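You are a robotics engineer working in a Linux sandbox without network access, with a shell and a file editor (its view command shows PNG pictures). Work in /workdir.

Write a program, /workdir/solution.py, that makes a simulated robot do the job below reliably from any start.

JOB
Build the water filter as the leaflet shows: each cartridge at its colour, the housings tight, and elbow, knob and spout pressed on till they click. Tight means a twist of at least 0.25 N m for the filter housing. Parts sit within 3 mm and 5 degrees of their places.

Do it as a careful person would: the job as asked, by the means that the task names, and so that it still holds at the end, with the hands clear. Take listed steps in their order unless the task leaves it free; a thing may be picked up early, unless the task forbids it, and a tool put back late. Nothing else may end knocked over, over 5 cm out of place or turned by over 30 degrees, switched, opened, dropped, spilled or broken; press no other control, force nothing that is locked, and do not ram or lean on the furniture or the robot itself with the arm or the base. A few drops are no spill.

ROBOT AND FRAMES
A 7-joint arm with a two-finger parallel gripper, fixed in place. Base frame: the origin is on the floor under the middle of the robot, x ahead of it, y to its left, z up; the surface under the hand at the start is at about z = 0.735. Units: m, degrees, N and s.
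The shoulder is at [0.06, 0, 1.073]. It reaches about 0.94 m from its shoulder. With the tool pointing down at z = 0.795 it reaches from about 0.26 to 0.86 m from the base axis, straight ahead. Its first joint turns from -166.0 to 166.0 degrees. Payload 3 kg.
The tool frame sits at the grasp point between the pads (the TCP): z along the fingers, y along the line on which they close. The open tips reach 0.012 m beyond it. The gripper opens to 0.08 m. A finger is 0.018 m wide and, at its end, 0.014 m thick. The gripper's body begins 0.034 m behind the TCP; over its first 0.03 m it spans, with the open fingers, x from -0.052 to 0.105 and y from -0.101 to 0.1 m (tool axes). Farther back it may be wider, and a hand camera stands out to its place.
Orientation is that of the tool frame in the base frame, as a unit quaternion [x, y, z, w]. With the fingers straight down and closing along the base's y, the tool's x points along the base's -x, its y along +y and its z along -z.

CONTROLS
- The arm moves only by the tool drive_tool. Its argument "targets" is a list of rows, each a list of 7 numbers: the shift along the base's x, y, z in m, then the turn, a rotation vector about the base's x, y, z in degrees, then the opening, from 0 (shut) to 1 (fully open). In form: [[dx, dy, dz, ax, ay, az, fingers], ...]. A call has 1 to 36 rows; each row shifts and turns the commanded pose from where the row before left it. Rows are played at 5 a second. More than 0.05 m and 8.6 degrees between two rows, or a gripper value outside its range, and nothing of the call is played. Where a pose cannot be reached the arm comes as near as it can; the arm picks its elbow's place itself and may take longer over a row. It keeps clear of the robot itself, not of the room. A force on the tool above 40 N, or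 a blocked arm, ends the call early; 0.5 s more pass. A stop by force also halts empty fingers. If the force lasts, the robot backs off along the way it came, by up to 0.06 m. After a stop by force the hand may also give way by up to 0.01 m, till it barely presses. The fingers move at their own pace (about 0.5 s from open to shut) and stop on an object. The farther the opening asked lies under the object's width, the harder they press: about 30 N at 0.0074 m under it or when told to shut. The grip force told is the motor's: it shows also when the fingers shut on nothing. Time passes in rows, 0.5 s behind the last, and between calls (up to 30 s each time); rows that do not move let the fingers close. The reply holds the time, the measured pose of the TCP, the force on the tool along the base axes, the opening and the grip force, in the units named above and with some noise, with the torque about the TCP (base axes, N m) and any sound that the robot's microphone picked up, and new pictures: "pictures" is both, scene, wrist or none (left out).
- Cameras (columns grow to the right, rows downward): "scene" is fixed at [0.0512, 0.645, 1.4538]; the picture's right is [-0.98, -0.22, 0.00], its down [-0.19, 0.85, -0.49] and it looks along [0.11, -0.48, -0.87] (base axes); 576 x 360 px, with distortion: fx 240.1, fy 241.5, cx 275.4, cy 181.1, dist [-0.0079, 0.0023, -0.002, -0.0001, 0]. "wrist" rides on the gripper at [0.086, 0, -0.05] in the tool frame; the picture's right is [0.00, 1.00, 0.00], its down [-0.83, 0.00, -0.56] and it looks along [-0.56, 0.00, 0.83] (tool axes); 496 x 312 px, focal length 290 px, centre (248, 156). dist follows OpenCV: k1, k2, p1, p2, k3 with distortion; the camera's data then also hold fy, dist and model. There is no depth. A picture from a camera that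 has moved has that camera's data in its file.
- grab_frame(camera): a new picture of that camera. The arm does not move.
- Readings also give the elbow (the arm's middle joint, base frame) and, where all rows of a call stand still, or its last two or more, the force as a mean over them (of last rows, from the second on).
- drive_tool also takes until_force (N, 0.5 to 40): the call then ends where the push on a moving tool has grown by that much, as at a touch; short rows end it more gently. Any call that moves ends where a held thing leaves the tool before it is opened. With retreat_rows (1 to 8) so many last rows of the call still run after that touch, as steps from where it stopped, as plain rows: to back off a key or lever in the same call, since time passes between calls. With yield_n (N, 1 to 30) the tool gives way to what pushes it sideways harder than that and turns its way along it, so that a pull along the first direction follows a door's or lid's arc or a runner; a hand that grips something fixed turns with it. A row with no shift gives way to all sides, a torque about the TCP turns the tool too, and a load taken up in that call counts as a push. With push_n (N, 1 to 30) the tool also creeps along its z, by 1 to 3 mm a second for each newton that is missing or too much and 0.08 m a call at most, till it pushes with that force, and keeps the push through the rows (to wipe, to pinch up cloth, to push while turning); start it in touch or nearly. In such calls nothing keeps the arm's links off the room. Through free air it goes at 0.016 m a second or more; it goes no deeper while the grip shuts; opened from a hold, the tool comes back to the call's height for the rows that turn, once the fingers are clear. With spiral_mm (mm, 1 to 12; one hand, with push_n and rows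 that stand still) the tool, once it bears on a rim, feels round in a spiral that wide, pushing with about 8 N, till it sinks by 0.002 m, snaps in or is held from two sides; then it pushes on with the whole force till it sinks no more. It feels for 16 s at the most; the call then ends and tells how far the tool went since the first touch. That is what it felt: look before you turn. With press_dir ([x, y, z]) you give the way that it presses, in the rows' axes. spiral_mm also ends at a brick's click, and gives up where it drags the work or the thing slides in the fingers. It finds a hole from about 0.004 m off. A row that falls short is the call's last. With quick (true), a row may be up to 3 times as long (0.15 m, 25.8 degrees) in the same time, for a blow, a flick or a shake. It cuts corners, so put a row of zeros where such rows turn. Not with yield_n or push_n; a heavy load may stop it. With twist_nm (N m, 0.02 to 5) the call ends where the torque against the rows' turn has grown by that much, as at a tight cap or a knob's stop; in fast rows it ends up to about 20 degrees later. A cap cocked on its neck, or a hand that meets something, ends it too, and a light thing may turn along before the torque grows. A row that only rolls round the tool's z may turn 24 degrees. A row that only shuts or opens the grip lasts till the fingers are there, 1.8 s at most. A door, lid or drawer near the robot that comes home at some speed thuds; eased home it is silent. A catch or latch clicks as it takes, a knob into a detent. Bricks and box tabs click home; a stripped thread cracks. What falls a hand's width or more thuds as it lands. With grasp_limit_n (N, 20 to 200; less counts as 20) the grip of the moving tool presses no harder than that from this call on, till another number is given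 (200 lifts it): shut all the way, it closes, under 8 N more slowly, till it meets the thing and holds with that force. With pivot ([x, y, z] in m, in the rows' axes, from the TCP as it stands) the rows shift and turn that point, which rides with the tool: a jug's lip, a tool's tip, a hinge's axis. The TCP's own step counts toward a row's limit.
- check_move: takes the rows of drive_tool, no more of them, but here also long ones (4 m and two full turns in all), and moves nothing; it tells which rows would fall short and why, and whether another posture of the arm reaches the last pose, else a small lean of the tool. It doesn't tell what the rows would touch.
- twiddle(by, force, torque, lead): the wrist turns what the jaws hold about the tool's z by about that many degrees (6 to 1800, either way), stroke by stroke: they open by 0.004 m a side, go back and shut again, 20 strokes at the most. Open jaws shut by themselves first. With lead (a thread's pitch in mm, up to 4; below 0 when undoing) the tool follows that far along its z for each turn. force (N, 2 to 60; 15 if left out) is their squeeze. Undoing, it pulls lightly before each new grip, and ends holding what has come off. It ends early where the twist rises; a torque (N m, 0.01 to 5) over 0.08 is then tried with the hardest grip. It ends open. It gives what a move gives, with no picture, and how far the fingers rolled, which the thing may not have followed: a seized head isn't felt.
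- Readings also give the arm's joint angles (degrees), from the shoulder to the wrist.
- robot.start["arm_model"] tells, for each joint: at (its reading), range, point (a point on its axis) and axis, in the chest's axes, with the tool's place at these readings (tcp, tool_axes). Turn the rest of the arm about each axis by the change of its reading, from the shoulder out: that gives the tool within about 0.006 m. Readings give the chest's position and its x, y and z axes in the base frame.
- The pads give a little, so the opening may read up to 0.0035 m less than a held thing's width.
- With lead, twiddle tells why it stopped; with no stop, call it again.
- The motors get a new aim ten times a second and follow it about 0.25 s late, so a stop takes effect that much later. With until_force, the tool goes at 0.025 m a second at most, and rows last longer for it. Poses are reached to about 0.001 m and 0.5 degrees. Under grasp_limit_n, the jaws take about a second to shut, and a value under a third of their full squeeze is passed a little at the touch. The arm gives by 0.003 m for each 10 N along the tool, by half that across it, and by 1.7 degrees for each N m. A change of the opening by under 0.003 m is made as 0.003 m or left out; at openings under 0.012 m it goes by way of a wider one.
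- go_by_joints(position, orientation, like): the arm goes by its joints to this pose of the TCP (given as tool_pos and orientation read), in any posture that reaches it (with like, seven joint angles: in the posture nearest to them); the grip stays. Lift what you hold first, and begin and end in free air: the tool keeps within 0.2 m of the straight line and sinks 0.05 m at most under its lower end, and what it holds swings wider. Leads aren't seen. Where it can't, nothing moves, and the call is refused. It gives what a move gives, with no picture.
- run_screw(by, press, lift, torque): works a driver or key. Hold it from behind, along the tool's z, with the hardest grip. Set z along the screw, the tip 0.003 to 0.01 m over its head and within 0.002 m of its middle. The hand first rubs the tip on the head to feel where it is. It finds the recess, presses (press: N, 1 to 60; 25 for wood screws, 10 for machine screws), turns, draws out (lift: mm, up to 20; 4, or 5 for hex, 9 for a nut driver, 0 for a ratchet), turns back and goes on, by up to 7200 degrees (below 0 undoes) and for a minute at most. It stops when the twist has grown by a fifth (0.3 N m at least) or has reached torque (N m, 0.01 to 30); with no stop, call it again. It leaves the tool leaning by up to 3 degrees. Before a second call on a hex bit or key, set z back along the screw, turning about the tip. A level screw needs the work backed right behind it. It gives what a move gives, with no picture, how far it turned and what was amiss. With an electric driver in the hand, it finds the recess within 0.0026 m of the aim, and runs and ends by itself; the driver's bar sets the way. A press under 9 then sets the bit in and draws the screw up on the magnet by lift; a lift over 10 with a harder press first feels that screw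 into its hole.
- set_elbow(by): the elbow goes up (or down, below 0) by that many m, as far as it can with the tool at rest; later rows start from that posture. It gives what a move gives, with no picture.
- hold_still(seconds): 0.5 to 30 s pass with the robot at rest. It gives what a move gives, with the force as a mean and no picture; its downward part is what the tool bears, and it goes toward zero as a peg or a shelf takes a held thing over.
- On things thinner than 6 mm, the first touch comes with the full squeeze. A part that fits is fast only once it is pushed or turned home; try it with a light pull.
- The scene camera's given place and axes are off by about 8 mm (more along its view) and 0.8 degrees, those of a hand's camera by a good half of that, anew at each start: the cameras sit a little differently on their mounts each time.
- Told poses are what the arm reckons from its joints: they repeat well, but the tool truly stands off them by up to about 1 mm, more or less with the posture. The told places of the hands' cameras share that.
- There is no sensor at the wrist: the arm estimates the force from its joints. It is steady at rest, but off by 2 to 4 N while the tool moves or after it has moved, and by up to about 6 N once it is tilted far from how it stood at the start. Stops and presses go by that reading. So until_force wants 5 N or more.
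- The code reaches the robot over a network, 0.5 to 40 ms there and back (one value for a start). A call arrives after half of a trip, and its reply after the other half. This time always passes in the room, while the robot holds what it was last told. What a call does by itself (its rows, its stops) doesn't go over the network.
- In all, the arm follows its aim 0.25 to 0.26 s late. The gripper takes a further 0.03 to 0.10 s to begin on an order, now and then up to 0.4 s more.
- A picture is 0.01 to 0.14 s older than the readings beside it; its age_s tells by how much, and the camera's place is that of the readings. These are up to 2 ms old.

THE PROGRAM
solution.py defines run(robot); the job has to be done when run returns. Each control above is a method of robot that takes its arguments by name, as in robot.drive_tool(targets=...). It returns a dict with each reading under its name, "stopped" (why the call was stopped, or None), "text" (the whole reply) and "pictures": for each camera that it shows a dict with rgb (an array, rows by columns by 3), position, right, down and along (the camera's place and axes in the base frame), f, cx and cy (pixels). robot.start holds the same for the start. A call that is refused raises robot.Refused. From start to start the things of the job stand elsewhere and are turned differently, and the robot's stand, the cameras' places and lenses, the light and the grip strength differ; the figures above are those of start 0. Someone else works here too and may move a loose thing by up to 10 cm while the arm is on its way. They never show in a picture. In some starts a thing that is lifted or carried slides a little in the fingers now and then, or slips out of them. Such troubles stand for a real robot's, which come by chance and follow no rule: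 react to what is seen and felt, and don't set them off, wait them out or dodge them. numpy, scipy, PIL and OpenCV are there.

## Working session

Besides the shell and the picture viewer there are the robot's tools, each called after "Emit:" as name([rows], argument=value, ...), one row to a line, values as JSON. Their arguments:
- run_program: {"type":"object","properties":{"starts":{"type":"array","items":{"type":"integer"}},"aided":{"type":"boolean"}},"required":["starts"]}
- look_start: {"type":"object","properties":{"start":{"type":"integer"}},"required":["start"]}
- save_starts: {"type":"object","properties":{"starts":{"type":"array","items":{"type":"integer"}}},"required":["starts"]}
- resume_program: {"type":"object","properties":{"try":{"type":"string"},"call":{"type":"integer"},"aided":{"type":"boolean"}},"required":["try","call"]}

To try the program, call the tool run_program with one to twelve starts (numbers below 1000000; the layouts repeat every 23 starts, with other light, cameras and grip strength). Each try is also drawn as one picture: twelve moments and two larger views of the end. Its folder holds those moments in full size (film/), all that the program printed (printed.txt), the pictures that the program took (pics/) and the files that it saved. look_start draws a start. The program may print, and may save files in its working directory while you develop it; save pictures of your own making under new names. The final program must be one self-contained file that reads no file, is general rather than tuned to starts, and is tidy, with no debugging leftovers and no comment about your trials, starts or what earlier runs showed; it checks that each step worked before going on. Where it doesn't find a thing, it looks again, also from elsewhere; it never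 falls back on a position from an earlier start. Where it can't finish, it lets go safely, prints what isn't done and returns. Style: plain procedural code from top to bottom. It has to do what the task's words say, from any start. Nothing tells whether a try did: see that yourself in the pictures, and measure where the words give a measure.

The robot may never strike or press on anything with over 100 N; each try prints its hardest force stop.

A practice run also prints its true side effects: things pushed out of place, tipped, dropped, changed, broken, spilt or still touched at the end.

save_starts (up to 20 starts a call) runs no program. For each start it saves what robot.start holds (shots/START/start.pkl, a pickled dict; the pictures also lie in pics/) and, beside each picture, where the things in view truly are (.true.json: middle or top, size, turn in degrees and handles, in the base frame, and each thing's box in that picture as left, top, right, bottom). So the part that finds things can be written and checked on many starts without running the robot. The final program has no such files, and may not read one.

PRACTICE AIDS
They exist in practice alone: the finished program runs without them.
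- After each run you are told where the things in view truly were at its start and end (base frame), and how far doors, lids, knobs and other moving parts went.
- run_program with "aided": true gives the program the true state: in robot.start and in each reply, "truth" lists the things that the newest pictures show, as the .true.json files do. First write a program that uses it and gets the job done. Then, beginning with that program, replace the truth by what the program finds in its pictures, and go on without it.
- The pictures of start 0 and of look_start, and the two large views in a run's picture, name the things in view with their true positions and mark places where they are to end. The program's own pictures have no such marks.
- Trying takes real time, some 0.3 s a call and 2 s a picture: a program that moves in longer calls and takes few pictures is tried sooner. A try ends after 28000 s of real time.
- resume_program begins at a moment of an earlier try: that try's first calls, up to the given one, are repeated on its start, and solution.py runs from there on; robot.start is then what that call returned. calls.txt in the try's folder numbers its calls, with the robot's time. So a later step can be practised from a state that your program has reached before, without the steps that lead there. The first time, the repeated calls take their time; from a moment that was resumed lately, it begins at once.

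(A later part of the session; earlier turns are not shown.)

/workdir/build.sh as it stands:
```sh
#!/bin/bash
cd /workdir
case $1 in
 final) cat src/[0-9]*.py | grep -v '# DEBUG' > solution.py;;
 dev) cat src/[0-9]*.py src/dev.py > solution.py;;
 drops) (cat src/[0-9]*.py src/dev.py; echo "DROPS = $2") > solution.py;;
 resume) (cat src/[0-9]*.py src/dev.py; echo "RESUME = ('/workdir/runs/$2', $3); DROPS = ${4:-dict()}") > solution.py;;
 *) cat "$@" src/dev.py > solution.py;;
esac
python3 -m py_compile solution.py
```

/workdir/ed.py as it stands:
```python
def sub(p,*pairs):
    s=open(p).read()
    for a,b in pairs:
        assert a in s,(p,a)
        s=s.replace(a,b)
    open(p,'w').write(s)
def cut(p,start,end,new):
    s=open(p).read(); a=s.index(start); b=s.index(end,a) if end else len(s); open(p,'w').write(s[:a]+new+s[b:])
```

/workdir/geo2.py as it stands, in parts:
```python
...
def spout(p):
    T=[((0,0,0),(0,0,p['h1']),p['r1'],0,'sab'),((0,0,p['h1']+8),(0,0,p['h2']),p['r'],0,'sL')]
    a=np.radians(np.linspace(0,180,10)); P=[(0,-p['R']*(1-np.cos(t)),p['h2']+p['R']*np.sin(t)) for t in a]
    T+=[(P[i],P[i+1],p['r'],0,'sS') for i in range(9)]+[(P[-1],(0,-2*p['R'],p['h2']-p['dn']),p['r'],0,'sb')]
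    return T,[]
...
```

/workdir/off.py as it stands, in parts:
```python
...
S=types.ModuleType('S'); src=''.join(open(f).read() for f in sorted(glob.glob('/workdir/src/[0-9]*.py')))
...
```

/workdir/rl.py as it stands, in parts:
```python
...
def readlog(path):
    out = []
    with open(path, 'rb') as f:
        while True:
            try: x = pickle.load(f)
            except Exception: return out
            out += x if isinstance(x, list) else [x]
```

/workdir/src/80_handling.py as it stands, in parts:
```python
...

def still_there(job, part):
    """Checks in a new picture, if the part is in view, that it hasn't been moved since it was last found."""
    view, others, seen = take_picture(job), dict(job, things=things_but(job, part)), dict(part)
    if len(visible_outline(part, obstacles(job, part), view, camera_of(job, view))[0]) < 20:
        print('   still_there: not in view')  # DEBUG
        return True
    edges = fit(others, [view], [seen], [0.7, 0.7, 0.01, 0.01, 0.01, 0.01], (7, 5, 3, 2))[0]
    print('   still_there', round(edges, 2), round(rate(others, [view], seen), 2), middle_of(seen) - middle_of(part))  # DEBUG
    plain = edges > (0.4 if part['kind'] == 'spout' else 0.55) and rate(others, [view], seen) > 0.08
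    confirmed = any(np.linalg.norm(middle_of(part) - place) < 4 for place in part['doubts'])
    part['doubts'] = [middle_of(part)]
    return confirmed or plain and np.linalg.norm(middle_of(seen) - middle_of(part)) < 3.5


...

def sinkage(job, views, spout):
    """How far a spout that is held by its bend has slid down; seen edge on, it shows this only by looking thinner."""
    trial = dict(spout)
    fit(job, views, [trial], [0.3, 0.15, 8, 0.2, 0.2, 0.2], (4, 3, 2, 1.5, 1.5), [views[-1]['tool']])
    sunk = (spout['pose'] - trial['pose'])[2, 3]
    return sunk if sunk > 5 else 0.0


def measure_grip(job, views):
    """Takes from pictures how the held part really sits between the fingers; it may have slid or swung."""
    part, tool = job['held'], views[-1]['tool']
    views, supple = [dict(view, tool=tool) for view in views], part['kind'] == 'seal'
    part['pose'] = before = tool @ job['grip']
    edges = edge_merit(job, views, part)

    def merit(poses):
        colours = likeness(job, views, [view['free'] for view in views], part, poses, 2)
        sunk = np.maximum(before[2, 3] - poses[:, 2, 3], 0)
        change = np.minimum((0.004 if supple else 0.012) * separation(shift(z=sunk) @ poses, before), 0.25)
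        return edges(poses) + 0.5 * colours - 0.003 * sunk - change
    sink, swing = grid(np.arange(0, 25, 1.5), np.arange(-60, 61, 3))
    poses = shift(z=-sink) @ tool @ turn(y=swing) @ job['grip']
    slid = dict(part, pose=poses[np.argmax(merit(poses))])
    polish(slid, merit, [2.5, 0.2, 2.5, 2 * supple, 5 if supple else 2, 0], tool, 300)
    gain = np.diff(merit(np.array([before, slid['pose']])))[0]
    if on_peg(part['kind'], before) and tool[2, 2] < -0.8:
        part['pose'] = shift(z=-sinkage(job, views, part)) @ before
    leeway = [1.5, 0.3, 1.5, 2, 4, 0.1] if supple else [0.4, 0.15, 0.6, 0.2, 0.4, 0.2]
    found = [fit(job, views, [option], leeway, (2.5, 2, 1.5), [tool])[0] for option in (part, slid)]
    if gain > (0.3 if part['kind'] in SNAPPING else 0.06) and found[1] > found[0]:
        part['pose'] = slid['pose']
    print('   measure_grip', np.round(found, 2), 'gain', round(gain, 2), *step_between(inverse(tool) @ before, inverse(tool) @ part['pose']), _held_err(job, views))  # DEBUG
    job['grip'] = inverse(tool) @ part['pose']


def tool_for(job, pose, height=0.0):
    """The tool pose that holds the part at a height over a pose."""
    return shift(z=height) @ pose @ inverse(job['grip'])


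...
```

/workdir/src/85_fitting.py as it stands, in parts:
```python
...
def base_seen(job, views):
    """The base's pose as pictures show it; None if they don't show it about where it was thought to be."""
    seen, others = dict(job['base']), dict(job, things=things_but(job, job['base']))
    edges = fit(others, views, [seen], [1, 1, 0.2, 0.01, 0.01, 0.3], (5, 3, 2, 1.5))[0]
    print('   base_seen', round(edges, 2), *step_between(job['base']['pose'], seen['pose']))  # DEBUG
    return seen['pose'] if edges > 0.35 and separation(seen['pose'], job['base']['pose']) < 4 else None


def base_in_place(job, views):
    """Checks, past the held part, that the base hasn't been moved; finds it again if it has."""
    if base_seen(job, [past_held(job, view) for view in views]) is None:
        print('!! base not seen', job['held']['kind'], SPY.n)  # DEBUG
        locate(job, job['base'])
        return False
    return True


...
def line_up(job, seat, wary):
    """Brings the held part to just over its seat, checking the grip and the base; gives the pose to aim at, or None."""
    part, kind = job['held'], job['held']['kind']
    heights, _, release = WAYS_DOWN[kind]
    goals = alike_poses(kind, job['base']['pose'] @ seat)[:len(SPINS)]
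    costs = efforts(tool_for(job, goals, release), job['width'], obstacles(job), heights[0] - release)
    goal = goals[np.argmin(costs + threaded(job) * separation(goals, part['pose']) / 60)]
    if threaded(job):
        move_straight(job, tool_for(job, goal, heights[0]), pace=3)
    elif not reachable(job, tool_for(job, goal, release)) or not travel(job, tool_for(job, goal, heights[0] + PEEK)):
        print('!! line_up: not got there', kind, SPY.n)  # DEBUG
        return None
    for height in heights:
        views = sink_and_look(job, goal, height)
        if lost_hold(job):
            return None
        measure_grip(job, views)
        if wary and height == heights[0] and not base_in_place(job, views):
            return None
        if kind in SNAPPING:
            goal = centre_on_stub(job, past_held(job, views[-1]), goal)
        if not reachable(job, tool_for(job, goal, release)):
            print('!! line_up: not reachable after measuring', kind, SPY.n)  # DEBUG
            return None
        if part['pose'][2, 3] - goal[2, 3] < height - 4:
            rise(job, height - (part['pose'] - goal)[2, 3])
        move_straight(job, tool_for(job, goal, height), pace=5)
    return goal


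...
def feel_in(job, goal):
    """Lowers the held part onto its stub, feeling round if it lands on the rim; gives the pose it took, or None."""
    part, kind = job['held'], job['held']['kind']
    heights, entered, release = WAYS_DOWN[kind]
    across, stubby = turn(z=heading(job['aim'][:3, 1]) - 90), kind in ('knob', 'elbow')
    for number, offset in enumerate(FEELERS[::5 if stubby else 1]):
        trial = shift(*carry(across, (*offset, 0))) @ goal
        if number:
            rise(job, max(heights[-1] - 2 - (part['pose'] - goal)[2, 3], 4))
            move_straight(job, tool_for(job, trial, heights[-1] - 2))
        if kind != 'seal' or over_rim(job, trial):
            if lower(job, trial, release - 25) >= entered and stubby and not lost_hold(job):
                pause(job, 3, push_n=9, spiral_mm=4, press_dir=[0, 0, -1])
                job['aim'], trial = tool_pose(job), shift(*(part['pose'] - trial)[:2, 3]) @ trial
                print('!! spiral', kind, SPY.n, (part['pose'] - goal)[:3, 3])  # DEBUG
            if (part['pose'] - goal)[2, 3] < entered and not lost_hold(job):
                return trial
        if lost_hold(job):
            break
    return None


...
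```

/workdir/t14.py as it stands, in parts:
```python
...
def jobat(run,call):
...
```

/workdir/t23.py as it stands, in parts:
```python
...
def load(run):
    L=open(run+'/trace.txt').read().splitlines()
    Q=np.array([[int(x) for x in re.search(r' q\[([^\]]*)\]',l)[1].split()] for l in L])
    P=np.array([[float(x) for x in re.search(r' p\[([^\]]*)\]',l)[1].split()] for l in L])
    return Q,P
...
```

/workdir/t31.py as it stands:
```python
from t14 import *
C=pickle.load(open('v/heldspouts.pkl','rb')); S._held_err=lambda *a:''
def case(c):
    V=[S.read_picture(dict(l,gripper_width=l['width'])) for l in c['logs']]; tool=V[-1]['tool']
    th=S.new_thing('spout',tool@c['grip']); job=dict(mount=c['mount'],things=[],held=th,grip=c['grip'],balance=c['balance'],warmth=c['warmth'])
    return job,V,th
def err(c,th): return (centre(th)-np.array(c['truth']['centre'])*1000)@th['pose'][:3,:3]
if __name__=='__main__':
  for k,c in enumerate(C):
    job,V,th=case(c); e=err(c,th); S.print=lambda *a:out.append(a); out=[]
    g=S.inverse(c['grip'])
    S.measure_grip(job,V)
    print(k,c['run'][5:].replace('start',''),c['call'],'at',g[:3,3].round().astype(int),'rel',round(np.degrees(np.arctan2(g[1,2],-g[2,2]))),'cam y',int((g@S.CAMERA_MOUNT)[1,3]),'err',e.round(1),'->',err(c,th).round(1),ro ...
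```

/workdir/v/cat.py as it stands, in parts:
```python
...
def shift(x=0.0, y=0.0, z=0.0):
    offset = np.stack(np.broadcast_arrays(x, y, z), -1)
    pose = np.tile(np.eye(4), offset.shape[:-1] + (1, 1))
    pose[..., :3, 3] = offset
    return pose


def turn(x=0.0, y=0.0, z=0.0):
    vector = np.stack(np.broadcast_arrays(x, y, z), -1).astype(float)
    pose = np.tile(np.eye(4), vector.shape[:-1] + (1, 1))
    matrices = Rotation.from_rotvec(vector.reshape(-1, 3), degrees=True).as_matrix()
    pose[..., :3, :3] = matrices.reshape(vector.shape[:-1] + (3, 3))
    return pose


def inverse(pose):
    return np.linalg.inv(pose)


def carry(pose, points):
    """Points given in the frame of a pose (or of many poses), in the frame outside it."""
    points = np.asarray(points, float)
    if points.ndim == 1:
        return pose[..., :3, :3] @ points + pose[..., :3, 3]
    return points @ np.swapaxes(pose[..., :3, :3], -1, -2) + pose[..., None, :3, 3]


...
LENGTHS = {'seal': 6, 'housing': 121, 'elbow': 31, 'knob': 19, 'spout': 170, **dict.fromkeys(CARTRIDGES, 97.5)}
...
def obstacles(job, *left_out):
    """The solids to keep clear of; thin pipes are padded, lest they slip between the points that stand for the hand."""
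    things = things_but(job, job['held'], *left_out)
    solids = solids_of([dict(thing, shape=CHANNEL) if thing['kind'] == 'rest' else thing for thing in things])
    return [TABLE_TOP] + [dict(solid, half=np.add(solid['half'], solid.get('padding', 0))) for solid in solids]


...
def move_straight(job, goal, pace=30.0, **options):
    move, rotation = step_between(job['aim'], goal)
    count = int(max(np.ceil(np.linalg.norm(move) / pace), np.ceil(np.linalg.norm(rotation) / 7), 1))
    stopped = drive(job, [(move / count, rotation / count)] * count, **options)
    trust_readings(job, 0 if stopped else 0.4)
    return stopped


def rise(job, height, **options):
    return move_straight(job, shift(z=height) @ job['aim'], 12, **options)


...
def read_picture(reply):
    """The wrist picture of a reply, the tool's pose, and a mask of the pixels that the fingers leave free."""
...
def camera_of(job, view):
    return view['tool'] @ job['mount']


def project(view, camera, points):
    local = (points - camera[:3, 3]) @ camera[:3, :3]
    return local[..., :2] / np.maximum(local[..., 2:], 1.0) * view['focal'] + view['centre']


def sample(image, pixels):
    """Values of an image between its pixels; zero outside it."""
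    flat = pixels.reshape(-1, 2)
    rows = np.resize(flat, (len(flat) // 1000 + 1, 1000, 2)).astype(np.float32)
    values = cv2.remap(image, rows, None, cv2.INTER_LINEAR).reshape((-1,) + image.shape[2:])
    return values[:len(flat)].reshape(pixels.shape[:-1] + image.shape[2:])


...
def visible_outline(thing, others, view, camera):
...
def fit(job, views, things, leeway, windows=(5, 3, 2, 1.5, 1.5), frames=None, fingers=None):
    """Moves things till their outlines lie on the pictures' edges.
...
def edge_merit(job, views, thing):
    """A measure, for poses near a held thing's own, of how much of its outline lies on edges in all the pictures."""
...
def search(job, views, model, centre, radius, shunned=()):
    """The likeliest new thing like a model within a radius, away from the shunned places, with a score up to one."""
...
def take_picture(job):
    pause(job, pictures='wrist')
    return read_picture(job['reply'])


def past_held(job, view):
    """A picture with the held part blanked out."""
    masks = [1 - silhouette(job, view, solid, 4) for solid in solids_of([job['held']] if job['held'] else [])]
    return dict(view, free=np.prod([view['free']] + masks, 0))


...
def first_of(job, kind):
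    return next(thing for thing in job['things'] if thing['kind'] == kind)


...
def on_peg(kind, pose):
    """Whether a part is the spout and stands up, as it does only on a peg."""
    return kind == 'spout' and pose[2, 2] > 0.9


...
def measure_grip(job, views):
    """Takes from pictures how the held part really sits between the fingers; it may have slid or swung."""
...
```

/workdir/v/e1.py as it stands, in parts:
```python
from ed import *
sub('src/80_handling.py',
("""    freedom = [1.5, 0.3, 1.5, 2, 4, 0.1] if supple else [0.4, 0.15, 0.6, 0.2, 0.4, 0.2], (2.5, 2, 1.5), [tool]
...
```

```bash
cd /workdir; cp -r src src_bak11; PYTHONPATH=. python - <<'E'
from ed import sub
sub('src/80_handling.py',
('''def sinkage(job, views, spout):
    """How far a spout that is held by its bend has slid down; seen edge on, it shows this only by looking thinner."""
    trial = dict(spout)
    fit(job, views, [trial], [0.3, 0.15, 8, 0.2, 0.2, 0.2], (4, 3, 2, 1.5, 1.5), [views[-1]['tool']])
    sunk = (spout['pose'] - trial['pose'])[2, 3]
    return sunk if sunk > 5 else 0.0
''','''def hanging_pose(job, views, spout):
    """The pose of a spout that hangs by its bend: it may have rolled sideways, or slid down, which its foot shows."""
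    view, rolls = views[-1], np.arange(-12, 12.1, 0.25)
    grasp = carry(inverse(spout['pose']), view['tool'][:3, 3])
    poses = spout['pose'] @ shift(*grasp) @ turn(y=rolls) @ shift(*-grasp)
    pose = poses[np.argmax(edge_merit(job, views, spout)(poses) - 0.003 * np.abs(rolls))]
    trial = dict(spout, pose=pose)
    fit(job, views, [trial], [0.3, 0.15, 8, 0.2, 0.2, 0.2], (4, 3, 2, 1.5, 1.5), [view['tool']])
    sunk, foot = (pose - trial['pose'])[2, 3], project(view, camera_of(job, view), pose[:3, 3])
    return shift(z=-sunk) @ pose if 5 < sunk < LENGTHS['spout'] + 10 - grasp[2] and sample(view['free'], foot) else pose
'''),
('''    if on_peg(part['kind'], before) and tool[2, 2] < -0.8:
        part['pose'] = shift(z=-sinkage(job, views, part)) @ before
''','''    if on_peg(part['kind'], before) and tool[2, 2] < -0.5:
        part['pose'] = hanging_pose(job, views, part)
'''),
('''    if len(visible_outline(part, obstacles(job, part), view, camera_of(job, view))[0]) < 20:
''','''    if not in_view(job, view, part):
'''),
('''def still_there(job, part):''','''def in_view(job, view, thing):
    """Whether a picture would show enough of a thing's outline to tell that it is there."""
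    return len(visible_outline(thing, obstacles(job, thing), view, camera_of(job, view))[0]) >= 20


def still_there(job, part):'''))
sub('src/85_fitting.py',
('''    """Checks, past the held part, that the base hasn't been moved; finds it again if it has."""
    if base_seen(job, [past_held(job, view) for view in views]) is None:
''','''    """Checks, if it shows past the held part, that the base hasn't been moved; finds it again if it has."""
    views = [past_held(job, view) for view in views]
    if in_view(job, views[0], job['base']) and base_seen(job, views) is None:
'''),
('''        if part['pose'][2, 3] - goal[2, 3] < height - 4:
            rise(job, height - (part['pose'] - goal)[2, 3])
''','''        above = (part['pose'] - goal)[2, 3] - height
        if above > 5:
            print('!! line_up: stuck', kind, SPY.n)  # DEBUG
            return None
        if above < -4:
            rise(job, -above)
'''),
('''            rise(job, max(heights[-1] - 2 - (part['pose'] - goal)[2, 3], 4))
            move_straight(job, tool_for(job, trial, heights[-1] - 2))
''','''            rise(job, max(heights[-1] - 2 - (part['pose'] - goal)[2, 3], 4))
            move_straight(job, tool_for(job, trial, (part['pose'] - goal)[2, 3]))
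'''))
E
python t31.py > v/t31.txt; python - <<'E'
import re,numpy as np
for l in open('/workdir/v/t31.txt'):
    m=re.search(r'err \[(.*?)\] -> \[(.*?)\]',l); a,b=[np.array(x.split(),float) for x in m.groups()]
    if np.abs(a).max()>2.3 or np.abs(b).max()>2.3: print(l.rstrip())
E
```

```text
0 030_10 657 at [  0 -35 166] rel 10 cam y -127 err [ 0.3  0.2 -3.1] -> [ 0.6  0.3 -2.8] 0 / 1 [0.67 0.8 ]
1 030_10 673 at [  0 -36 165] rel 9 cam y -128 err [ 1.   4.  -3.9] -> [ 1.4  4.5 -3.8] 1 / 2 [0.72 0.75]
2 030_10 691 at [  0 -36 165] rel 9 cam y -128 err [ 2.4  5.2 -2.9] -> [ 0.9  5.4 -2.8] 1 / 2 [0.61 0.56]
3 030_10 705 at [  0 -36 167] rel 9 cam y -128 err [ 1.8  6.9 -5.3] -> [ -0.    7.5 -13.6] 1 / 3 [0.55 0.34]
6 032_13 663 at [  0 -34 165] rel 20 cam y -132 err [0.2 1.8 1.4] -> [0.4 2.6 1.1] 0 / 0 [0.87 0.84]
18 033_19 778 at [  0 -35 165] rel 25 cam y -134 err [-0.6  1.3 11.3] -> [-0.1  1.   2.3] 1 / 0 [0.75 0.69]
19 033_21 665 at [  0 -35 165] rel 10 cam y -128 err [ 1.3 -2.7 -1.1] -> [ 1.2 -2.  -1.6] 0 / 1 [0.72 0.75]
27 034_7 946 at [ -6   0 102] rel 0 cam y 0 err [-0.4 -0.   1. ] -> [ 2.6 -0.1 -1.4] 1 / 2 [0.27 0.62]
34 035_27 877 at [ 10   0 111] rel 0 cam y 0 err [-0.4  0.4  0.2] -> [-1.2  0.5 -3.6] 1 / 1 [0.44 0.66]
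40 035_41 985 at [-4  0 85] rel -52 cam y 92 err [ 0.7  7.5 -0.6] -> [  1.6 -28.3 -12.7] 67 / 61 [0.16 0.52]
41 035_41 992 at [-5 36 97] rel -53 cam y 127 err [  1.9 -27.8 -13.3] -> [  2.1 -27.7 -13.6] 1 / 7 [0.53 0.51]
44 035_43 1082 at [  0 -35 165] rel 15 cam y -131 err [-0.3 -0.  -2.9] -> [ 0.3  1.1 -2.7] 1 / 1 [0.83 0.83]
45 035_44 761 at [  0 -24 163] rel -35 cam y 75 err [-3.5  6.   0.9] -> [0.7 5.  0.7] 3 / 5 [0.43 0.74]
46 035_44 765 at [ -1 -34 174] rel 31 cam y 12 err [ -4.8 -63.  -45.6] -> [ -2.6 -63.3 -45.4] 3 / 62 [0.52 0.53]
51 038_52 645 at [  0 -35 164] rel 15 cam y -130 err [-0.2  2.2 13.2] -> [-0.2  1.6  1.9] 1 / 0 [0.76 0.61]
52 038_52 688 at [  0 -35 164] rel 14 cam y -131 err [-0.   0.1 13. ] -> [0.2 1.7 1.7] 1 / 2 [0.77 0.63]
53 038_52 731 at [  0 -36 164] rel 14 cam y -131 err [ 0.2 -0.5 13.6] -> [0.2 1.3 4.9] 1 / 2 [0.76 0.66]
54 038_52 774 at [  0 -36 164] rel 13 cam y -131 err [ 1.2  2.3 11.4] -> [0.2 3.9 4.9] 1 / 1 [0.69 0.61]
58 038_56 682 at [  0 -35 166] rel 10 cam y -128 err [ 1.7  2.9 13. ] -> [2.1 4.2 0.6] 1 / 1 [0.8  0.62]
78 041_113 792 at [  0 -34 163] rel 15 cam y -130 err [-6.4  1.3 -1.7] -> [ 0.   1.6 -1.7] 5 / 5 [0.93 0.7 ]
79 041_113 803 at [  0 -34 168] rel 15 cam y -130 err [-10.2   1.6 -10.4] -> [  4.5   1.8 -10.2] 12 / 7 [0.44 0.41]
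80 041_113 814 at [  0 -34 174] rel 15 cam y -130 err [ -9.9   1.3 -16.8] -> [  0.2   1.8 -16. ] 8 / 7 [0.42 0.34]
81 041_113 825 at [  0 -34 188] rel 15 cam y -130 err [-10.    1.  -30.6] -> [  0.7   1.4 -30.1] 9 / 7 [0.47 0.29]
86 041_115 702 at [  0 -34 162] rel 15 cam y -130 err [-6.9  5.4 -1.5] -> [-0.2  5.  -1. ] 5 / 6 [0.81 0.52]
87 041_115 712 at [  0 -34 162] rel 15 cam y -130 err [-5.9  7.7 -1.5] -> [-0.5  7.6 -0.9] 4 / 7 [0.72 0.67]
88 041_115 724 at [  0 -34 170] rel 15 cam y -130 err [-5.9  7.2 -9.3] -> [  0.5   7.6 -14.6] 5 / 7 [0.7 0.6]
89 041_115 765 at [  0 -37 163] rel -35 cam y -78 err [1.2 1.5 0.2] -> [1.4 2.5 0.3] 1 / 0 [0.83 0.87]
90 041_115 775 at [  0 -37 163] rel -35 cam y -78 err [1.1 2.4 1.3] -> [1.2 2.3 1.2] 0 / 0 [0.88 0.86]
91 041_115 826 at [  0 -25 159] rel -25 cam y 73 err [-1.3  2.5  1.3] -> [0.1 1.8 1.2] 1 / 1 [0.67 0.79]
92 041_115 836 at [  0 -25 159] rel -25 cam y 73 err [-0.9  2.4  2.1] -> [0.2 0.9 1.9] 1 / 1 [0.78 0.54]
```

```bash
cd /workdir; python - <<'E'
import glob,re
for f in sorted(glob.glob('runs/03[2-9]_*/out.txt')+glob.glob('runs/041_*/out.txt')):
    L=open(f).read().splitlines(); on=False; s=[]
    for l in L:
        if re.match(r"\[\d+ p\d+\] \('",l):
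            on="('spout'" in l and 'direct' in l
        if on:
            if l.strip().startswith('lower'): s.append(l.split()[1])
            if 'measure_grip' in l: s.append('M'+l[l.find('ERR')+3:] if 'ERR' in l else 'M')
            if l.strip().startswith('stub'): s.append('S'+l.strip()[4:])
            if 'insert failed' in l: s.append('FAIL')
    n=sum(1 for x in s if re.match(r'^1[4-9]\.',x))
    if n or 'FAIL' in s: print(f[5:-8],' '.join(s)[:330])
    else: print(f[5:-8],'ok',s[-2:] if s else '',end='; ')
E
```

```text
032_start11 ok ['1.2', '0.3']; 032_start12 ok ['0.4', '-1.8']; 032_start13 ok ['0.4', '-0.4']; 032_start14 ok ; 032_start15 ok ['-0.6', '-1.7']; 032_start16 ok ; 032_start18 ok ['0.7', '-0.9']; 032_start19 ok ; 032_start2 ok ['1.1', '0.0']; 032_start20 ok ['-1.3', '-3.7']; 032_start22 ok ['-0.5', '-6.0']; 032_start8 ok ['0.5', '-2.1']; 033_start1 ok ['1.0', '-0.4']; 033_start10 ok ['-0.8', '-2.4']; 033_start14 ok ['0.5', '-1.5']; 033_start16 ok ['-0.3', '-1.3']; 033_start17 ok ['1.1', '-0.4']; 033_start19 ok ['11.5', '6.7']; 033_start20 ok ; 033_start21 ok ['-0.3', '-3.1']; 033_start3 ok ['1.5', '-4.1']; 033_start4 ok ['1.1', '-0.5']; 033_start5 ok ; 033_start9 ok ['0.6', '-3.4']; 034_start0 FAIL
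034_start10 ok ['0.0', '-0.8']; 034_start12 FAIL
034_start14 FAIL
034_start18 ok ['0.7', '-1.1']; 034_start19 FAIL
034_start20 FAIL
034_start22 FAIL
034_start3 FAIL
034_start5 FAIL
034_start6 ok ['2.3', '1.2']; 034_start7 FAIL
035_start23 FAIL 27.1 M [ 0.3  0.8 -0.5] tilt 0/0 S 0.5 [-0.2   0.18  0.  ] 1.1 0.2
035_start24 FAIL
035_start25 FAIL 27.0 M [ 0.5 -0.  -0.3] tilt 0/0 S 0.3 [-0.13  0.05  0.  ] 1.1 -0.2
035_start26 FAIL
035_start27 FAIL
035_start28 FAIL 27.1 M [ 0.   0.3 -2. ] tilt 1/1 S 0.35 [0.07 0.06 0.  ] -0.2 -1.8
035_start31 ok ; 035_start34 FAIL 27.9 M [ 0.6  0.5 -0.5] tilt 0/0 S 0.4 [-0.42 -0.18 -0.  ] 1.1 -0.1
035_start37 FAIL
035_start41 FAIL
035_start43 FAIL 27.9 M [ 1.   0.6 -2.7] tilt 1/1 S 0.65 [-0.33 -0.28 -0.  ] 14.3 -2.6 -5.4
035_start44 FAIL 27.8 M [0.1 2.  0.9] tilt 0/0 S 0.0 [0. 0. 0.] 18.5 2.1 -3.5
038_start46 ok ['1.5', '0.1']; 038_start48 28.1 M [ 1.   1.8 -0.8] tilt 0/0 S 0.5 [-0.13 -0.35 -0.  ] 15.8 -1.1 -1.9
038_start49 ok ['0.5', '-0.8']; 038_start52 27.9 M [ 2.5  2.7 13.3] tilt 1/0 S 0.4 [0.6  0.24 0.  ] 14.6 14.7 13.7 14.6 14.3 14.5 13.7 14.5 13.9 14.5 14.2 15.3 13.5 FAIL 30.4 M [ 1.1  1.  13.1] tilt 1/2 S 0.5 [-0.54 -0.03 -0.  ] 30.1 30.3 13.6 14.2 14.3 14.5 13.6 14.4 13.8 14.3 14.0 15.0 13.2 FAIL 30.0 M [ 0.5  0.3 13.5] tilt 1/2 S 0.55 [-0.33 -0.2  -0.  ] 29.2 29.4 29.3 
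038_start53 ok ; 038_start54 ok ['-1.2', '-3.9']; 038_start55 ok ['0.7', '-0.2']; 038_start56 31.5 M [ 3.9  1.1 -5.7] tilt 0/1 S 0.0 [0. 0. 0.] 13.2 13.6 13.4 13.7 14.3 -26.0 FAIL 28.0 M [ 1.5 -0.4 -1. ] tilt 1/1 S 0.0 [0. 0. 0.] -0.1 -3.4
038_start57 ok ['1.9', '0.5']; 038_start58 ok ['1.2', '0.3']; 038_start59 ok ['0.4', '-0.8']; 038_start61 ok ['1.2', '-0.5']; 039_start60 ok ['0.8', '-0.1']; 039_start62 ok ['2.3', '0.9']; 039_start63 ok ['1.2', '-0.0']; 039_start64 ok ['1.1', '-0.0']; 039_start65 ok ['1.8', '0.8']; 039_start66 ok ['0.1', '-0.8']; 039_start67 ok ['0.3', '-1.0']; 039_start68 ok ['1.2', '0.2']; 039_start70 ok ['1.1', '-0.1']; 039_start73 ok ['1.0', '-0.0']; 039_start74 32.9 M [ 0.1  0.7 -1.1] tilt 1/1 S 0.65 [-0.49 -0.5  -0.  ] 16.4 -0.1 -1.8
039_start75 ok ['1.9', '0.5']; 041_start112 ok ['0.9', '-0.4']; 041_start113 33.6 M [-3.   6.  -7.2] tilt 1/5 S 0.45 [-0.41  0.05 -0.  ] -5.8 -5.7 -7.9 -9.1 FAIL 33.8 M [ -6.4   7.8 -16.4] tilt 0/7 S 0.0 [0. 0. 0.] -16.4 -16.3 -15.6 -16.2 FAIL 33.4 M [ -6.    7.6 -30.3] tilt 0/7 S 0.0 [0. 0. 0.] -26.2 -16.9 -17.0 -16.2 FAIL 35.9 M [ -1.5   9.7 -39.6] tilt 0/7 -23.5 33.4 M [ 0.5  0.6 -0.1] tilt 0/1 S 0.3 
041_start114 ok ['1.0', '-1.4']; 041_start115 34.1 M [-0.4  1.7  0.2] tilt 0/1 S 0.45 [-0.25 -1.06 -0.  ] 16.6 16.8 17.1 16.9 17.2 17.2 17.4 17.6 -0.5 -0.3 -0.1 0.2 FAIL 33.5 M [-1.   8.3 -1.5] tilt 0/6 S 0.3 [-0.76 -0.67 -0.  ] 0.4 0.6 0.9 1.0 FAIL 33.5 M [ 1.2  9.6 -9.2] tilt 0/7 S 0.0 [0. 0. 0.] -6.7 -6.7 -6.4 -6.3 FAIL 35.4 M [ 4.4  8.4 -9.4] tilt 0/7 -4.8
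041_start116 ok ['0.4', '-0.5']; 041_start117 ok ['-0.1', '-1.2']; 041_start118 ok ['1.4', '0.4']; 041_start119 ok ['1.8', '0.9']; 041_start120 ok ['-0.7', '-1.7']; 041_start121 ok ['0.6', '-0.5']; 041_start122 ok ['2.2', '1.2']; 041_start123 ok ['1.1', '-0.3']; 
```

```bash
cd /workdir; grep "^85 " v/t31.txt; cat > t39.py <<'E'
from t31 import *
S.print=lambda *a:0
R=[]
for k,c in enumerate(C):
    g=S.inverse(c['grip']); row=[]
    for n in (2,1):
        job,V,th=case(c)
        if not(S.on_peg('spout',th['pose']) and g[2,3]>150) or k in (46,79,80,81): break
        e0=err(c,th); S.measure_grip(job,V[-n:]); row.append(err(c,th))
    if row:
        R.append([e0,*row])
        if np.abs(row[0]-row[1]).max()>1.2: print(k,e0.round(1),row[0].round(1),row[1].round(1))
R=np.array(R); print(np.median(np.abs(R),0)); print(np.percentile(np.abs(R),90,0))
E
python t39.py
```

```text
85 041_115 668 at [  0 -34 162] rel 15 cam y -130 err [-1.8  0.7  0.5] -> [-0.5  1.  -0. ] 1 / 1 [0.85 0.69]
1 [ 1.   4.  -3.9] [ 1.4  4.5 -3.8] [ 1.5  3.2 -4.1]
3 [ 1.8  6.9 -5.3] [ -0.    7.5 -13.6] [  0.    7.1 -11.1]
52 [-0.   0.1 13. ] [0.2 1.7 1.7] [0.3 0.1 1.1]
54 [ 1.2  2.3 11.4] [0.2 3.9 4.9] [0.  1.9 3.6]
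84 [ 0.3 -1.  -0.3] [ 0.5 -0.  -0.3] [ 0.3 -0.6 -5.7]
88 [-5.9  7.2 -9.3] [  0.5   7.6 -14.6] [ 0.6  7.1 -9.3]
[[0.57 0.62 0.69]
 [0.38 0.95 0.52]
 [0.39 0.82 0.63]]
[[1.72 2.74 3.91]
 [1.23 3.9  2.28]
 [1.24 2.4  2.86]]
```

```bash
cd /workdir; PYTHONPATH=. python - <<'E'
from ed import sub
sub('src/85_fitting.py',
('''            rise(job, max(heights[-1] - 2 - (part['pose'] - goal)[2, 3], 4))
''','''            rise(job, max(heights[-1] - 2 - (part['pose'] - goal)[2, 3], 4))
            if kind == 'spout' and number % 3 == 2:
                measure_grip(job, [take_picture(job)])
'''))
E
cat > t40.py <<'E'
from t14 import *
import re
N=[]
for run in sorted(glob.glob('runs/041_*')):
    L=readlog(run+'/log.pkl'); H=pickle.load(open(run+'/held.pkl','rb')); calls=sorted(int(re.findall(r'job(\d+)',f)[0]) for f in glob.glob(run+'/job*.pkl'))
    row=[]
    for h in H:
        if h['n']<2: continue
        job=jobat(run[5:],max(c for c in calls if c<h['call'])); job['base']=S.first_of(job,'base')
        V=[S.read_picture(dict(l,gripper_width=l['width'])) for l in L[h['pic']-1:h['pic']+1]]
        th=min((t for t in job['things'] if t['kind']==h['kind']),key=lambda t:0); job['held']=th; th['pose']=V[0]['tool']@h['grip']
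        v=S.past_held(job,V[0]); n=len(S.visible_outline(job['base'],S.obstacles(job,job['base']),v,S.camera_of(job,v))[0])
        row.append(f"{h['kind'][:3]}{n}")
    print(run,' '.join(row))
E
python t40.py; ./build.sh resume 041_start115 657
```

```text
runs/041_start112 sea94 sea20 sea70 sea21 sea27 sea60 min81 car146 sed42 hou5 hou151 hou98 hou0 hou40 hou28 hou0 hou72 hou68 elb0 elb113 kno100 spo200
runs/041_start113 sea83 sea22 sea75 sea24 sea37 sea59 car159 min85 sed74 hou16 hou139 hou139 hou0 hou93 hou64 hou0 hou0 hou77 hou73 elb0 elb0 elb54 elb93 elb116 kno98 spo167 spo168 spo163 spo0 spo54 spo245
runs/041_start114 sea73 sea17 sea76 sea21 sea67 sea43 car160 min92 sed0 sed94 hou0 hou31 hou29 hou45 hou104 hou99 hou329 hou276 hou194 elb0 elb114 kno84 spo233
runs/041_start115 sea28 sea38 sea66 sea20 sea42 sea53 car91 sed35 min44 hou66 hou66 hou0 hou87 hou51 hou0 hou0 hou130 hou84 elb0 elb114 kno99 spo173 spo170 spo170 spo11 spo3 spo3 spo0 spo0
runs/041_start116 sea37 sea56 sea73 sea19 sea23 sea53 min77 car102 sed38 hou63 hou65 hou0 hou0 hou44 hou31 hou0 hou83 hou74 elb0 elb133 elb115 kno98 spo154
runs/041_start117 sea56 sea17 sea45 sea16 sea21 sea53 car67 min71 sed63 hou64 hou62 hou0 hou82 hou46 hou0 hou126 hou78 elb93 kno97 spo128
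runs/041_start118 sea85 sea22 sea88 sea22 sea46 sea70 min94 car155 sed71 hou18 hou149 hou100 hou0 hou248 hou245 hou237 hou231 hou0 hou0 hou296 hou214 elb0 elb118 kno111 spo250
runs/041_start119 sea82 sea18 sea53 sea28 sea27 sea44 car104 min37 sed36 hou3 hou44 hou47 hou0 hou45 hou30 hou280 hou67 hou65 elb0 elb108 kno118 spo169
runs/041_start120 sea92 sea19 sea70 sea18 sea76 sea57 car157 min74 sed51 hou107 hou95 hou0 hou101 hou63 hou0 hou0 hou86 hou73 elb0 elb132 elb109 kno88 spo189
runs/041_start121 sea29 sea38 sea26 sea22 sea56 sea53 min83 car140 sed42 hou67 hou97 hou0 hou87 hou52 hou0 hou0 hou131 hou83 elb0 elb114 kno93 spo192
runs/041_start122 sea20 sea44 sea33 sea18 sea26 sea51 car35 min67 sed64 hou0 hou35 hou28 hou0 hou37 hou31 hou0 hou0 hou74 hou74 elb93 kno146 spo224
runs/041_start123 sea87 sea20 sea19 sea64 sea18 sea29 sea71 car139 min80 sed100 hou17 hou149 hou98 hou71 hou70 hou0 hou0 hou253 hou196 elb0 elb113 kno94 spo247
```

Emit:
resume_program(try="041_start115", call=657, aided=true)

```text
start 115: the program ran to its end; ended at 1652 s after 65 calls; force stops 0; side effects: none; picture: runs/042_start115/film.png
truly, at the start (base frame, m): filter base middle [0.651, 0.495, 0.783], turned -45.0 degrees; housing seal middle [0.443, 0.511, 0.762], turned -45.0 degrees; sediment cartridge middle [0.898, 0.206, 0.784], turned -105.0 degrees; housing seal middle [0.506, 0.449, 0.762], turned -45.0 degrees; carbon cartridge middle [0.741, 0.23, 0.796], turned 53.0 degrees; housing seal middle [0.568, 0.387, 0.762], turned -45.0 degrees; mineral cartridge middle [0.697, 0.049, 0.751], turned 136.0 degrees; filter housing middle [0.479, 0.777, 0.774], turned 58.0 degrees; filter housing middle [0.421, 0.616, 0.808], turned -45.0 degrees;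 filter housing middle [0.344, 0.657, 0.774], turned -146.0 degrees; spout middle [0.841, 0.308, 0.845], turned -85.0 degrees; tap knob middle [0.694, 0.3, 0.756], turned 148.0 degrees; inlet elbow middle [0.63, 0.326, 0.763], turned -135.0 degrees; seal rest middle [0.506, 0.449, 0.753], turned -45.0 degrees
truly, at the end (base frame, m): filter base middle [0.651, 0.496, 0.783], turned -46.0 degrees; housing seal middle [0.714, 0.432, 0.784], turned -73.0 degrees; sediment cartridge middle [0.588, 0.56, 0.848], turned -46.0 degrees; housing seal middle [0.587, 0.56, 0.784], turned -46.0 degrees; carbon cartridge middle [0.651, 0.496, 0.848], turned 74.0 degrees; housing seal middle [0.651, 0.496, 0.784], turned -47.0 degrees; mineral cartridge middle [0.714, 0.431, 0.848], turned -52.0 degrees; filter housing middle [0.714, 0.432, 0.848], turned 66.0 degrees; filter housing middle [0.588, 0.56, 0.848], turned -68.0 degrees; filter housing middle [0.651, 0.496, 0.848], turned 67.0 degrees; spout middle [0.756, 0.378, 0.867], turned -45.0 degrees; tap knob middle [0.741, 0.365, 0.791], turned 142.0 degrees; inlet elbow middle [0.537, 0.612, 0.797], turned -46.0 degrees; spout stand middle [0.876, 0.309, 0.762], turned -44.0 degrees; walnut pastry board middle [0.622, 0.467, 0.741], turned -45.0 degrees; leaflet middle [0.813, 0.657, 0.868], turned -45.0 degrees
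0  The water filter is built.
cpu 6 calls 722 pictures 12 t 1652.1 MB 373 forced {}
```

```bash
cd /workdir; PYTHONPATH=. python - <<'E'
from ed import sub
sub('src/80_handling.py',
('''def in_view(job, view, thing):
    """Whether a picture would show enough of a thing's outline to tell that it is there."""
    return len(visible_outline(thing, obstacles(job, thing), view, camera_of(job, view))[0]) >= 20
''','''def in_view(job, views, thing):
    """Whether pictures would show enough of a thing's outline to tell that it is there."""
    return sum(len(visible_outline(thing, obstacles(job, thing), view, camera_of(job, view))[0]) for view in views) > 19
'''),("in_view(job, view, part)","in_view(job, [view], part)"))
sub('src/85_fitting.py',("in_view(job, views[0], job['base'])","in_view(job, views, job['base'])"))
E
cat runs/042_start115/out.txt | cut -c1-150; ./build.sh resume 041_start118 370
```

```text
   likeliest spout 60 [0.21, 0.35, 0.22] at [870. 305. 846.] moved [ 0.22  0.35 -0.93]
[663 p3] ('spout', 157, 24) at [870. 305. 846.] up0.99 err [-0.4   0.77 -0.88] yaw 0.2 tilt 6/6 w10 cost 0.1 tilt -15 h 162 yaw 90 direct
   still_there 0.67 0.26 [0.14 0.24 0.  ]
   gripped 9.3 42.4
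   lower 33.9 [ 0.61 -0.24] [0.0, -0.2, -2.4] 
   measure_grip [0.8 0.7] gain 0.17 [-0.61 -8.28  0.1 ] [ 2.87 -0.14 -0.67] ERR [ 0.5  0.7 -1.3] tilt 3/3
   base_seen 0.73 [ 0.47  0.58 -0.04] [-0.    0.   -0.61]
   stub 0.81 [-0.86 -1.19 -0.  ]
   lower 15.9 [0.64 0.33] [-1.1, 0.8, -0.6] stopped in row 12: the force on the tool changed by as much as was asked; the commanded pose now lies on t
   lower 16.2 [-0.44 -0.55] [-1.0, 0.5, 0.0] stopped in row 12: the force on the tool changed by as much as was asked; the commanded pose now lies on 
   measure_grip [0.91 0.42] gain 0.13 [ 1.43 -6.21 -0.33] [ 2.1   0.49 -0.41] ERR [ 0.9  1.1 -1.8] tilt 2/3
   lower 15.9 [0.45 0.67] [-0.3, 0.0, -0.5] stopped in row 12: the force on the tool changed by as much as was asked; the commanded pose now lies on t
   lower 15.8 [0.02 1.11] [0.0, -0.4, -0.4] stopped in row 12: the force on the tool changed by as much as was asked; the commanded pose now lies on t
   lower 16.4 [-0.25  0.79] [0.0, -0.2, -0.3] stopped in row 11: the force on the tool changed by as much as was asked; the commanded pose now lies on
   measure_grip [0.8 0.3] gain 0.03 [ 0.99 -9.58 -1.52] [ 3.19  0.48 -1.21] ERR [ 2.1  1.7 -0.9] tilt 3/4
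   lower 16.4 [ 0.28 -0.14] [1.4, 0.3, 0.2] stopped in row 11: the force on the tool changed by as much as was asked; the commanded pose now lies on t
   lower 16.6 [ 0.45 -0.07] [-0.7, 0.1, 0.5] stopped in row 11: the force on the tool changed by as much as was asked; the commanded pose now lies on 
   lower 16.5 [ 0.68 -0.81] [0.8, -0.2, -0.6] stopped in row 12: the force on the tool changed by as much as was asked; the commanded pose now lies on
   measure_grip [0.83 0.37] gain 0.21 [ 0.16 -6.21 -1.54] [ 2.04  0.27 -0.98] ERR [ 2.3  2.1 -0.7] tilt 2/3
   lower 16.8 [-0.48  0.24] [1.7, -0.3, -0.6] stopped in row 11: the force on the tool changed by as much as was asked; the commanded pose now lies on
   lower 16.9 [-0.41  0.42] [0.4, -0.4, -0.1] stopped in row 11: the force on the tool changed by as much as was asked; the commanded pose now lies on
   lower 16.7 [ 0.13 -0.48] [-0.5, 0.0, -0.3] stopped in row 11: the force on the tool changed by as much as was asked; the commanded pose now lies on
   measure_grip [0.77 0.79] gain 0.01 [ 0.13  0.43 -0.03] [-0.17  0.06 -0.01] ERR [ 2.6  2.6 -1.6] tilt 0/2
   lower -0.2 [0.01 1.05] [0.1, 0.4, 0.7] stopped in row 20: the force on the tool changed by as much as was asked; the commanded pose now lies on the
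   [call 714 heard snap]
   lower -1.6 [1.5  1.49] [-8.3, -3.2, 18.8] 
   base_seen 0.83 [ 0.37  0.47 -0.09] [ 0.    0.   -0.54]
   inspect [0.65 0.56 0.53] 0.22 [ 0.25  0.17 -0.42] [ 0.09 -0.19  0.62]
The water filter is built.
```

Emit:
resume_program(try="041_start118", call=370, aided=true)

```text
start 118: the program ran to its end; ended at 2030 s after 500 calls; force stops 0; side effects: filter housing1 on the floor; picture: runs/043_start118/film.png
truly, at the start (base frame, m): filter base middle [0.701, -0.117, 0.783], turned -91.0 degrees; housing seal middle [0.57, 0.044, 0.762], turned -91.0 degrees; sediment cartridge middle [0.634, -0.526, 0.784], turned 36.0 degrees; housing seal middle [0.568, -0.044, 0.762], turned -91.0 degrees; carbon cartridge middle [0.544, -0.366, 0.796], turned 71.0 degrees; housing seal middle [0.566, -0.132, 0.762], turned -91.0 degrees; mineral cartridge middle [0.535, -0.417, 0.796], turned 94.0 degrees; filter housing middle [0.782, 0.199, 0.774], turned 145.0 degrees; filter housing middle [0.698, 0.153, 0.774], turned 169.0 degrees; filter housing middle [0.548, 0.18, 0.774], turned -53.0 degrees; spout middle [0.698, -0.384, 0.845], turned -131.0 degrees; tap knob middle [0.587, -0.269, 0.756], turned 5.0 degrees; inlet elbow middle [0.564, -0.219, 0.763], turned 179.0 degrees; seal rest middle [0.568, -0.044, 0.753], turned -91.0 degrees; walnut pastry board middle [0.661, -0.116, 0.741], turned -91.0 degrees
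truly, at the end (base frame, m): filter base middle [0.7, -0.117, 0.783], turned -91.0 degrees; housing seal middle [0.698, -0.206, 0.784], turned -145.0 degrees; sediment cartridge middle [0.703, -0.026, 0.848], turned 75.0 degrees; housing seal middle [0.702, -0.027, 0.784], turned -102.0 degrees; carbon cartridge middle [0.701, -0.117, 0.848], turned 101.0 degrees; mineral cartridge middle [0.699, -0.207, 0.848], turned 131.0 degrees; filter housing middle [0.702, -0.027, 0.848], turned -98.0 degrees; filter housing middle [0.7, -0.117, 0.848], turned 25.0 degrees; spout middle [0.696, -0.379, 0.844], turned -135.0 degrees; tap knob middle [0.586, -0.269, 0.756], turned 5.0 degrees; inlet elbow middle [0.564, -0.219, 0.763], turned 179.0 degrees; seal rest middle [0.568, -0.051, 0.753], turned -91.0 degrees
4 line_up: not got there housing 384; insert failed housing 384; dropped housing 384; dropped housing 536 Not done: housing, elbow, knob, spout
cpu 119 calls 870 pictures 191 t 2029.9 MB 265 forced {}
```

```bash
cd /workdir; cut -c1-200 runs/043_start118/out.txt | grep -v "turned" | head -90
```

```text
   likeliest housing 60 [0.32, 0.46] at [443. 288. 797.] moved [-0.18 -0.03 -0.14]
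[376 p3] ('housing', 0.0, 0) at [443. 288. 797.] up1.00 err [-0.07  0.43  1.88] yaw -177.4 tilt 0/0 w52 cost 0.1 tilt 15 h 103 yaw 0 direct
   still_there 0.84 0.2 [-0.   0.1  0. ]
   gripped 52.1 35.0
   [call 384 drive_tool stopped: stopped in row 7: the held thing left the tool; the commanded pose is now the measured one] [0.536, 0.2189, 0.8875] [16.5, 18.7, 8.6, 120.6, -3.5, 56.0, 1.6]
!! line_up: not got there housing 384
!! insert failed housing 384
!! dropped housing 384
Slipped out of the fingers: housing
   likeliest base 60 [0.38, 0.38] at [ 701. -117.  765.] moved [-0.3   0.04 -0.  ]
   likeliest housing 60 [0.03, -0.0] at [540. 152. 781.] moved [  4.13 -66.84 -26.72]
   likeliest housing 220 [0.39, 0.0] at [569.  98. 775.] moved [  32.97 -120.87  -32.35]
   likeliest housing 60 [0.41, 0.55] at [569.  99. 775.] moved [0.48 0.54 0.06]
[411 p16] ('housing', 0.0, 0) at [569.  99. 775.] up-0.01 err [0.76 0.7  0.2 ] yaw -9.9 tilt 91/91 w52 cost 5.7 tilt -70 h 94 yaw 0 stop [443. 289. 735.] up 1.00
   still_there 0.69 0.3 [-0.07 -0.31  0.  ]
   gripped 52.1 35.2
   lower 35.1 [-0.38  0.03] [1.9, -2.1, 0.4] 
   measure_grip [0.78 0.76] gain 0.18 [-0.68  0.73  0.72] [-0.14 -0.22  0.35] ERR [ 0.5 -0.3  1.4] tilt 0/1
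   lower 8.7 [ 0.38 -0.22] [-0.2, -0.9, -0.6] 
   lower 1.5 [ 0.18 -0.22] [-1.0, -1.2, 1.0] stopped in row 6: the force on the tool changed by as much as was asked; the commanded pose now lies on the row's line, as far along as the tool got
   likeliest housing 60 [0.32, 0.47] at [442. 289. 797.] moved [-0.34 -0.02 -0.06]
[434 p22] ('housing', 0.0, 0) at [442. 289. 797.] up1.00 err [ 0.43 -0.36  1.41] yaw 93.2 tilt 0/0 w52 cost 0.1 tilt 15 h 103 yaw 0 direct
   still_there 0.76 0.2 [0.4  0.03 0.  ]
   gripped 53.2 35.0
   lower 123.1 [0.31 0.07] [0.4, 0.3, 0.0] 
   measure_grip [0.69 0.72] gain 0.03 [-0.54 -0.18 -0.21] [ 0.03 -0.13  0.01] ERR [ 0.2 -0.7  1.8] tilt 0/0
   base_seen 0.81 [-0.16 -0.04 -0.1 ] [ 0.    0.   -0.05]
   lower 32.6 [-1.11 -0.52] [-0.3, -0.2, 1.0] 
   lower 22.6 [-1.01 -0.52] [0.1, 0.3, 0.9] 
   measure_grip [0.79 0.73] gain 0.0 [-0.16  0.15 -0.22] [-0.02  0.11 -0.01] ERR [ 0.3 -0.8  1.2] tilt 0/0
   lower 9.0 [ 0.04 -0.01] [2.5, 1.7, 2.9] stopped in row 10: the force on the tool changed by as much as was asked; the commanded pose now lies on the row's line, as far along as the tool got
   stroke -200 -340 [ 0.  0. -1.]
   base_seen 0.86 [-0.3  -0.34 -0.07] [-0.    0.   -0.03]
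   inspect [0.73 0.73 0.72] 0.22 [0.13 0.27 1.17] [ 0.57 -0.22 -0.  ]
   likeliest housing 60 [0.38, 0.41] at [698. 152. 775.] moved [-0.27 -0.4  -0.31]
[505 p32] ('housing', 90.0, 0) at [698. 152. 775.] up-0.03 err [-0.02 -0.57  0.89] yaw -98.4 tilt 91/91 w52 cost 7.1 tilt -60 h 95 yaw 0 stop [443. 289. 735.] up 1.00
   still_there 0.15 0.02 [ 0.06 -1.13  0.  ]
   likeliest base 60 [0.37, 0.39] at [ 700. -117.  765.] moved [-0.18  0.12 -0.  ]
   likeliest housing 60 [0.43, 0.05] at [746. 137. 775.] moved [ 47.54 -15.6    0.56]
   likeliest housing 60 [0.41, 0.53] at [746. 137. 775.] moved [-0.14  0.18 -0.16]
[528 p42] ('housing', 90.0, 0) at [746. 137. 775.] up-0.01 err [-0.61  0.04  0.3 ] yaw -14.9 tilt 91/91 w52 cost 6.9 tilt -60 h 94 yaw 0 stop [443. 289. 735.] up 1.00
   still_there 0.75 0.32 [ 0.2  0.1 -0. ]
   gripped 53.2 34.8
   [call 536 drive_tool stopped: stopped in row 8: the held thing left the tool; the commanded pose is now the measured one] [0.6133, 0.2215, 0.8565] [-30.7, 35.9, 47.0, 127.4, -27.0, 14.4, -119.8]
!! dropped housing 536
Slipped out of the fingers: housing
   [call 538 heard thud, thud, thud]
   likeliest base 60 [0.37, 0.37] at [ 700. -117.  765.] moved [ 0.07 -0.05 -0.  ]
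   likeliest housing 60 [0.0, 0.0] at [644. 217. 808.] moved [2.95 1.35 0.  ]
   likeliest housing 220 [0.02, 0.0] at [559.  13. 820.] moved [ -82.88 -202.94   12.01]
   likeliest housing 60 [0.02, 0.0] at [582. -31. 820.] moved [ 23.68 -44.2    0.01]
   likeliest housing 450 [0.19] at [673. 590. 764.] moved [114.38 576.88 -55.72]
   likeliest housing 60 [0.03, 0.02] at [641. 638. 795.] moved [-32.21  48.53  31.58]
   likeliest housing 700 [0.21] at [215. -62. 795.] moved [-458.13 -651.82   31.24]
   likeliest housing 60 [0.03, 0.02] at [173. -31. 795.] moved [-41.65  31.04   0.42]
   likeliest housing 60 [0.04, 0.01] at [623. 689. 796.] moved [-18.16  50.27   0.22]
   likeliest housing 60 [0.02, 0.01] at [663. 647. 796.] moved [ 40.34 -41.98  -0.04]
   likeliest housing 220 [0.04, 0.01] at [702. 894. 795.] moved [ 79.12 205.07  -0.1 ]
   likeliest housing 450 [0.17] at [675. 593. 763.] moved [ -26.77 -301.31  -32.71]
   likeliest housing 60 [0.03, 0.01] at [641. 640. 795.] moved [-33.96  47.47  32.68]
   likeliest housing 700 [0.24] at [214. -63. 795.] moved [-461.45 -655.44   32.05]
   likeliest housing 60 [0.04, 0.02] at [165. -42. 796.] moved [-48.48  21.22   0.69]
   likeliest housing 60 [0.05, 0.02] at [177. -72. 761.] moved [ 11.93 -30.69 -34.92]
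   likeliest housing 60 [0.06, 0.03] at [141. -84. 759.] moved [-36.37 -11.24  -1.28]
   likeliest housing 220 [0.03, 0.02] at [177.  98. 796.] moved [  0.39 170.06  34.91]
   likeliest housing 60 [0.03, 0.01] at [171.  57. 796.] moved [ -5.96 -40.92   0.  ]
   likeliest housing 450 [0.03] at [ 307. -345.  795.] moved [ 129.21 -442.9    -0.01]
   likeliest housing 60 [0.01, -0.0] at [ 254. -355.  795.] moved [-52.25  -9.66  -0.05]
   likeliest housing 700 [0.1] at [207. -66. 788.] moved [-99.37 279.29  -7.13]
   likeliest housing 60 [0.07, 0.02] at [142. -60. 761.] moved [-65.73   6.36 -27.77]
   likeliest housing 220 [0.01, 0.05] at [134. -58. 764.] moved [-7.55  1.73  2.97]
   likeliest housing 450 [0.02] at [ 326. -341.  796.] moved [ 191.86 -282.85   31.94]
   likeliest housing 60 [0.01, -0.0] at [ 271. -349.  795.] moved [-54.36  -7.85  -0.02]
   likeliest housing 700 [0.21] at [215. -62. 794.] moved [-111.21  278.9    -1.04]
   likeliest housing 60 [0.03, 0.02] at [168. -44. 795.] moved [-46.12  17.71   1.02]
   likeliest housing 60 [0.07, 0.02] at [141. -65. 760.] moved [-27.28 -21.31 -35.51]
Not done: housing, elbow, knob, spout
```

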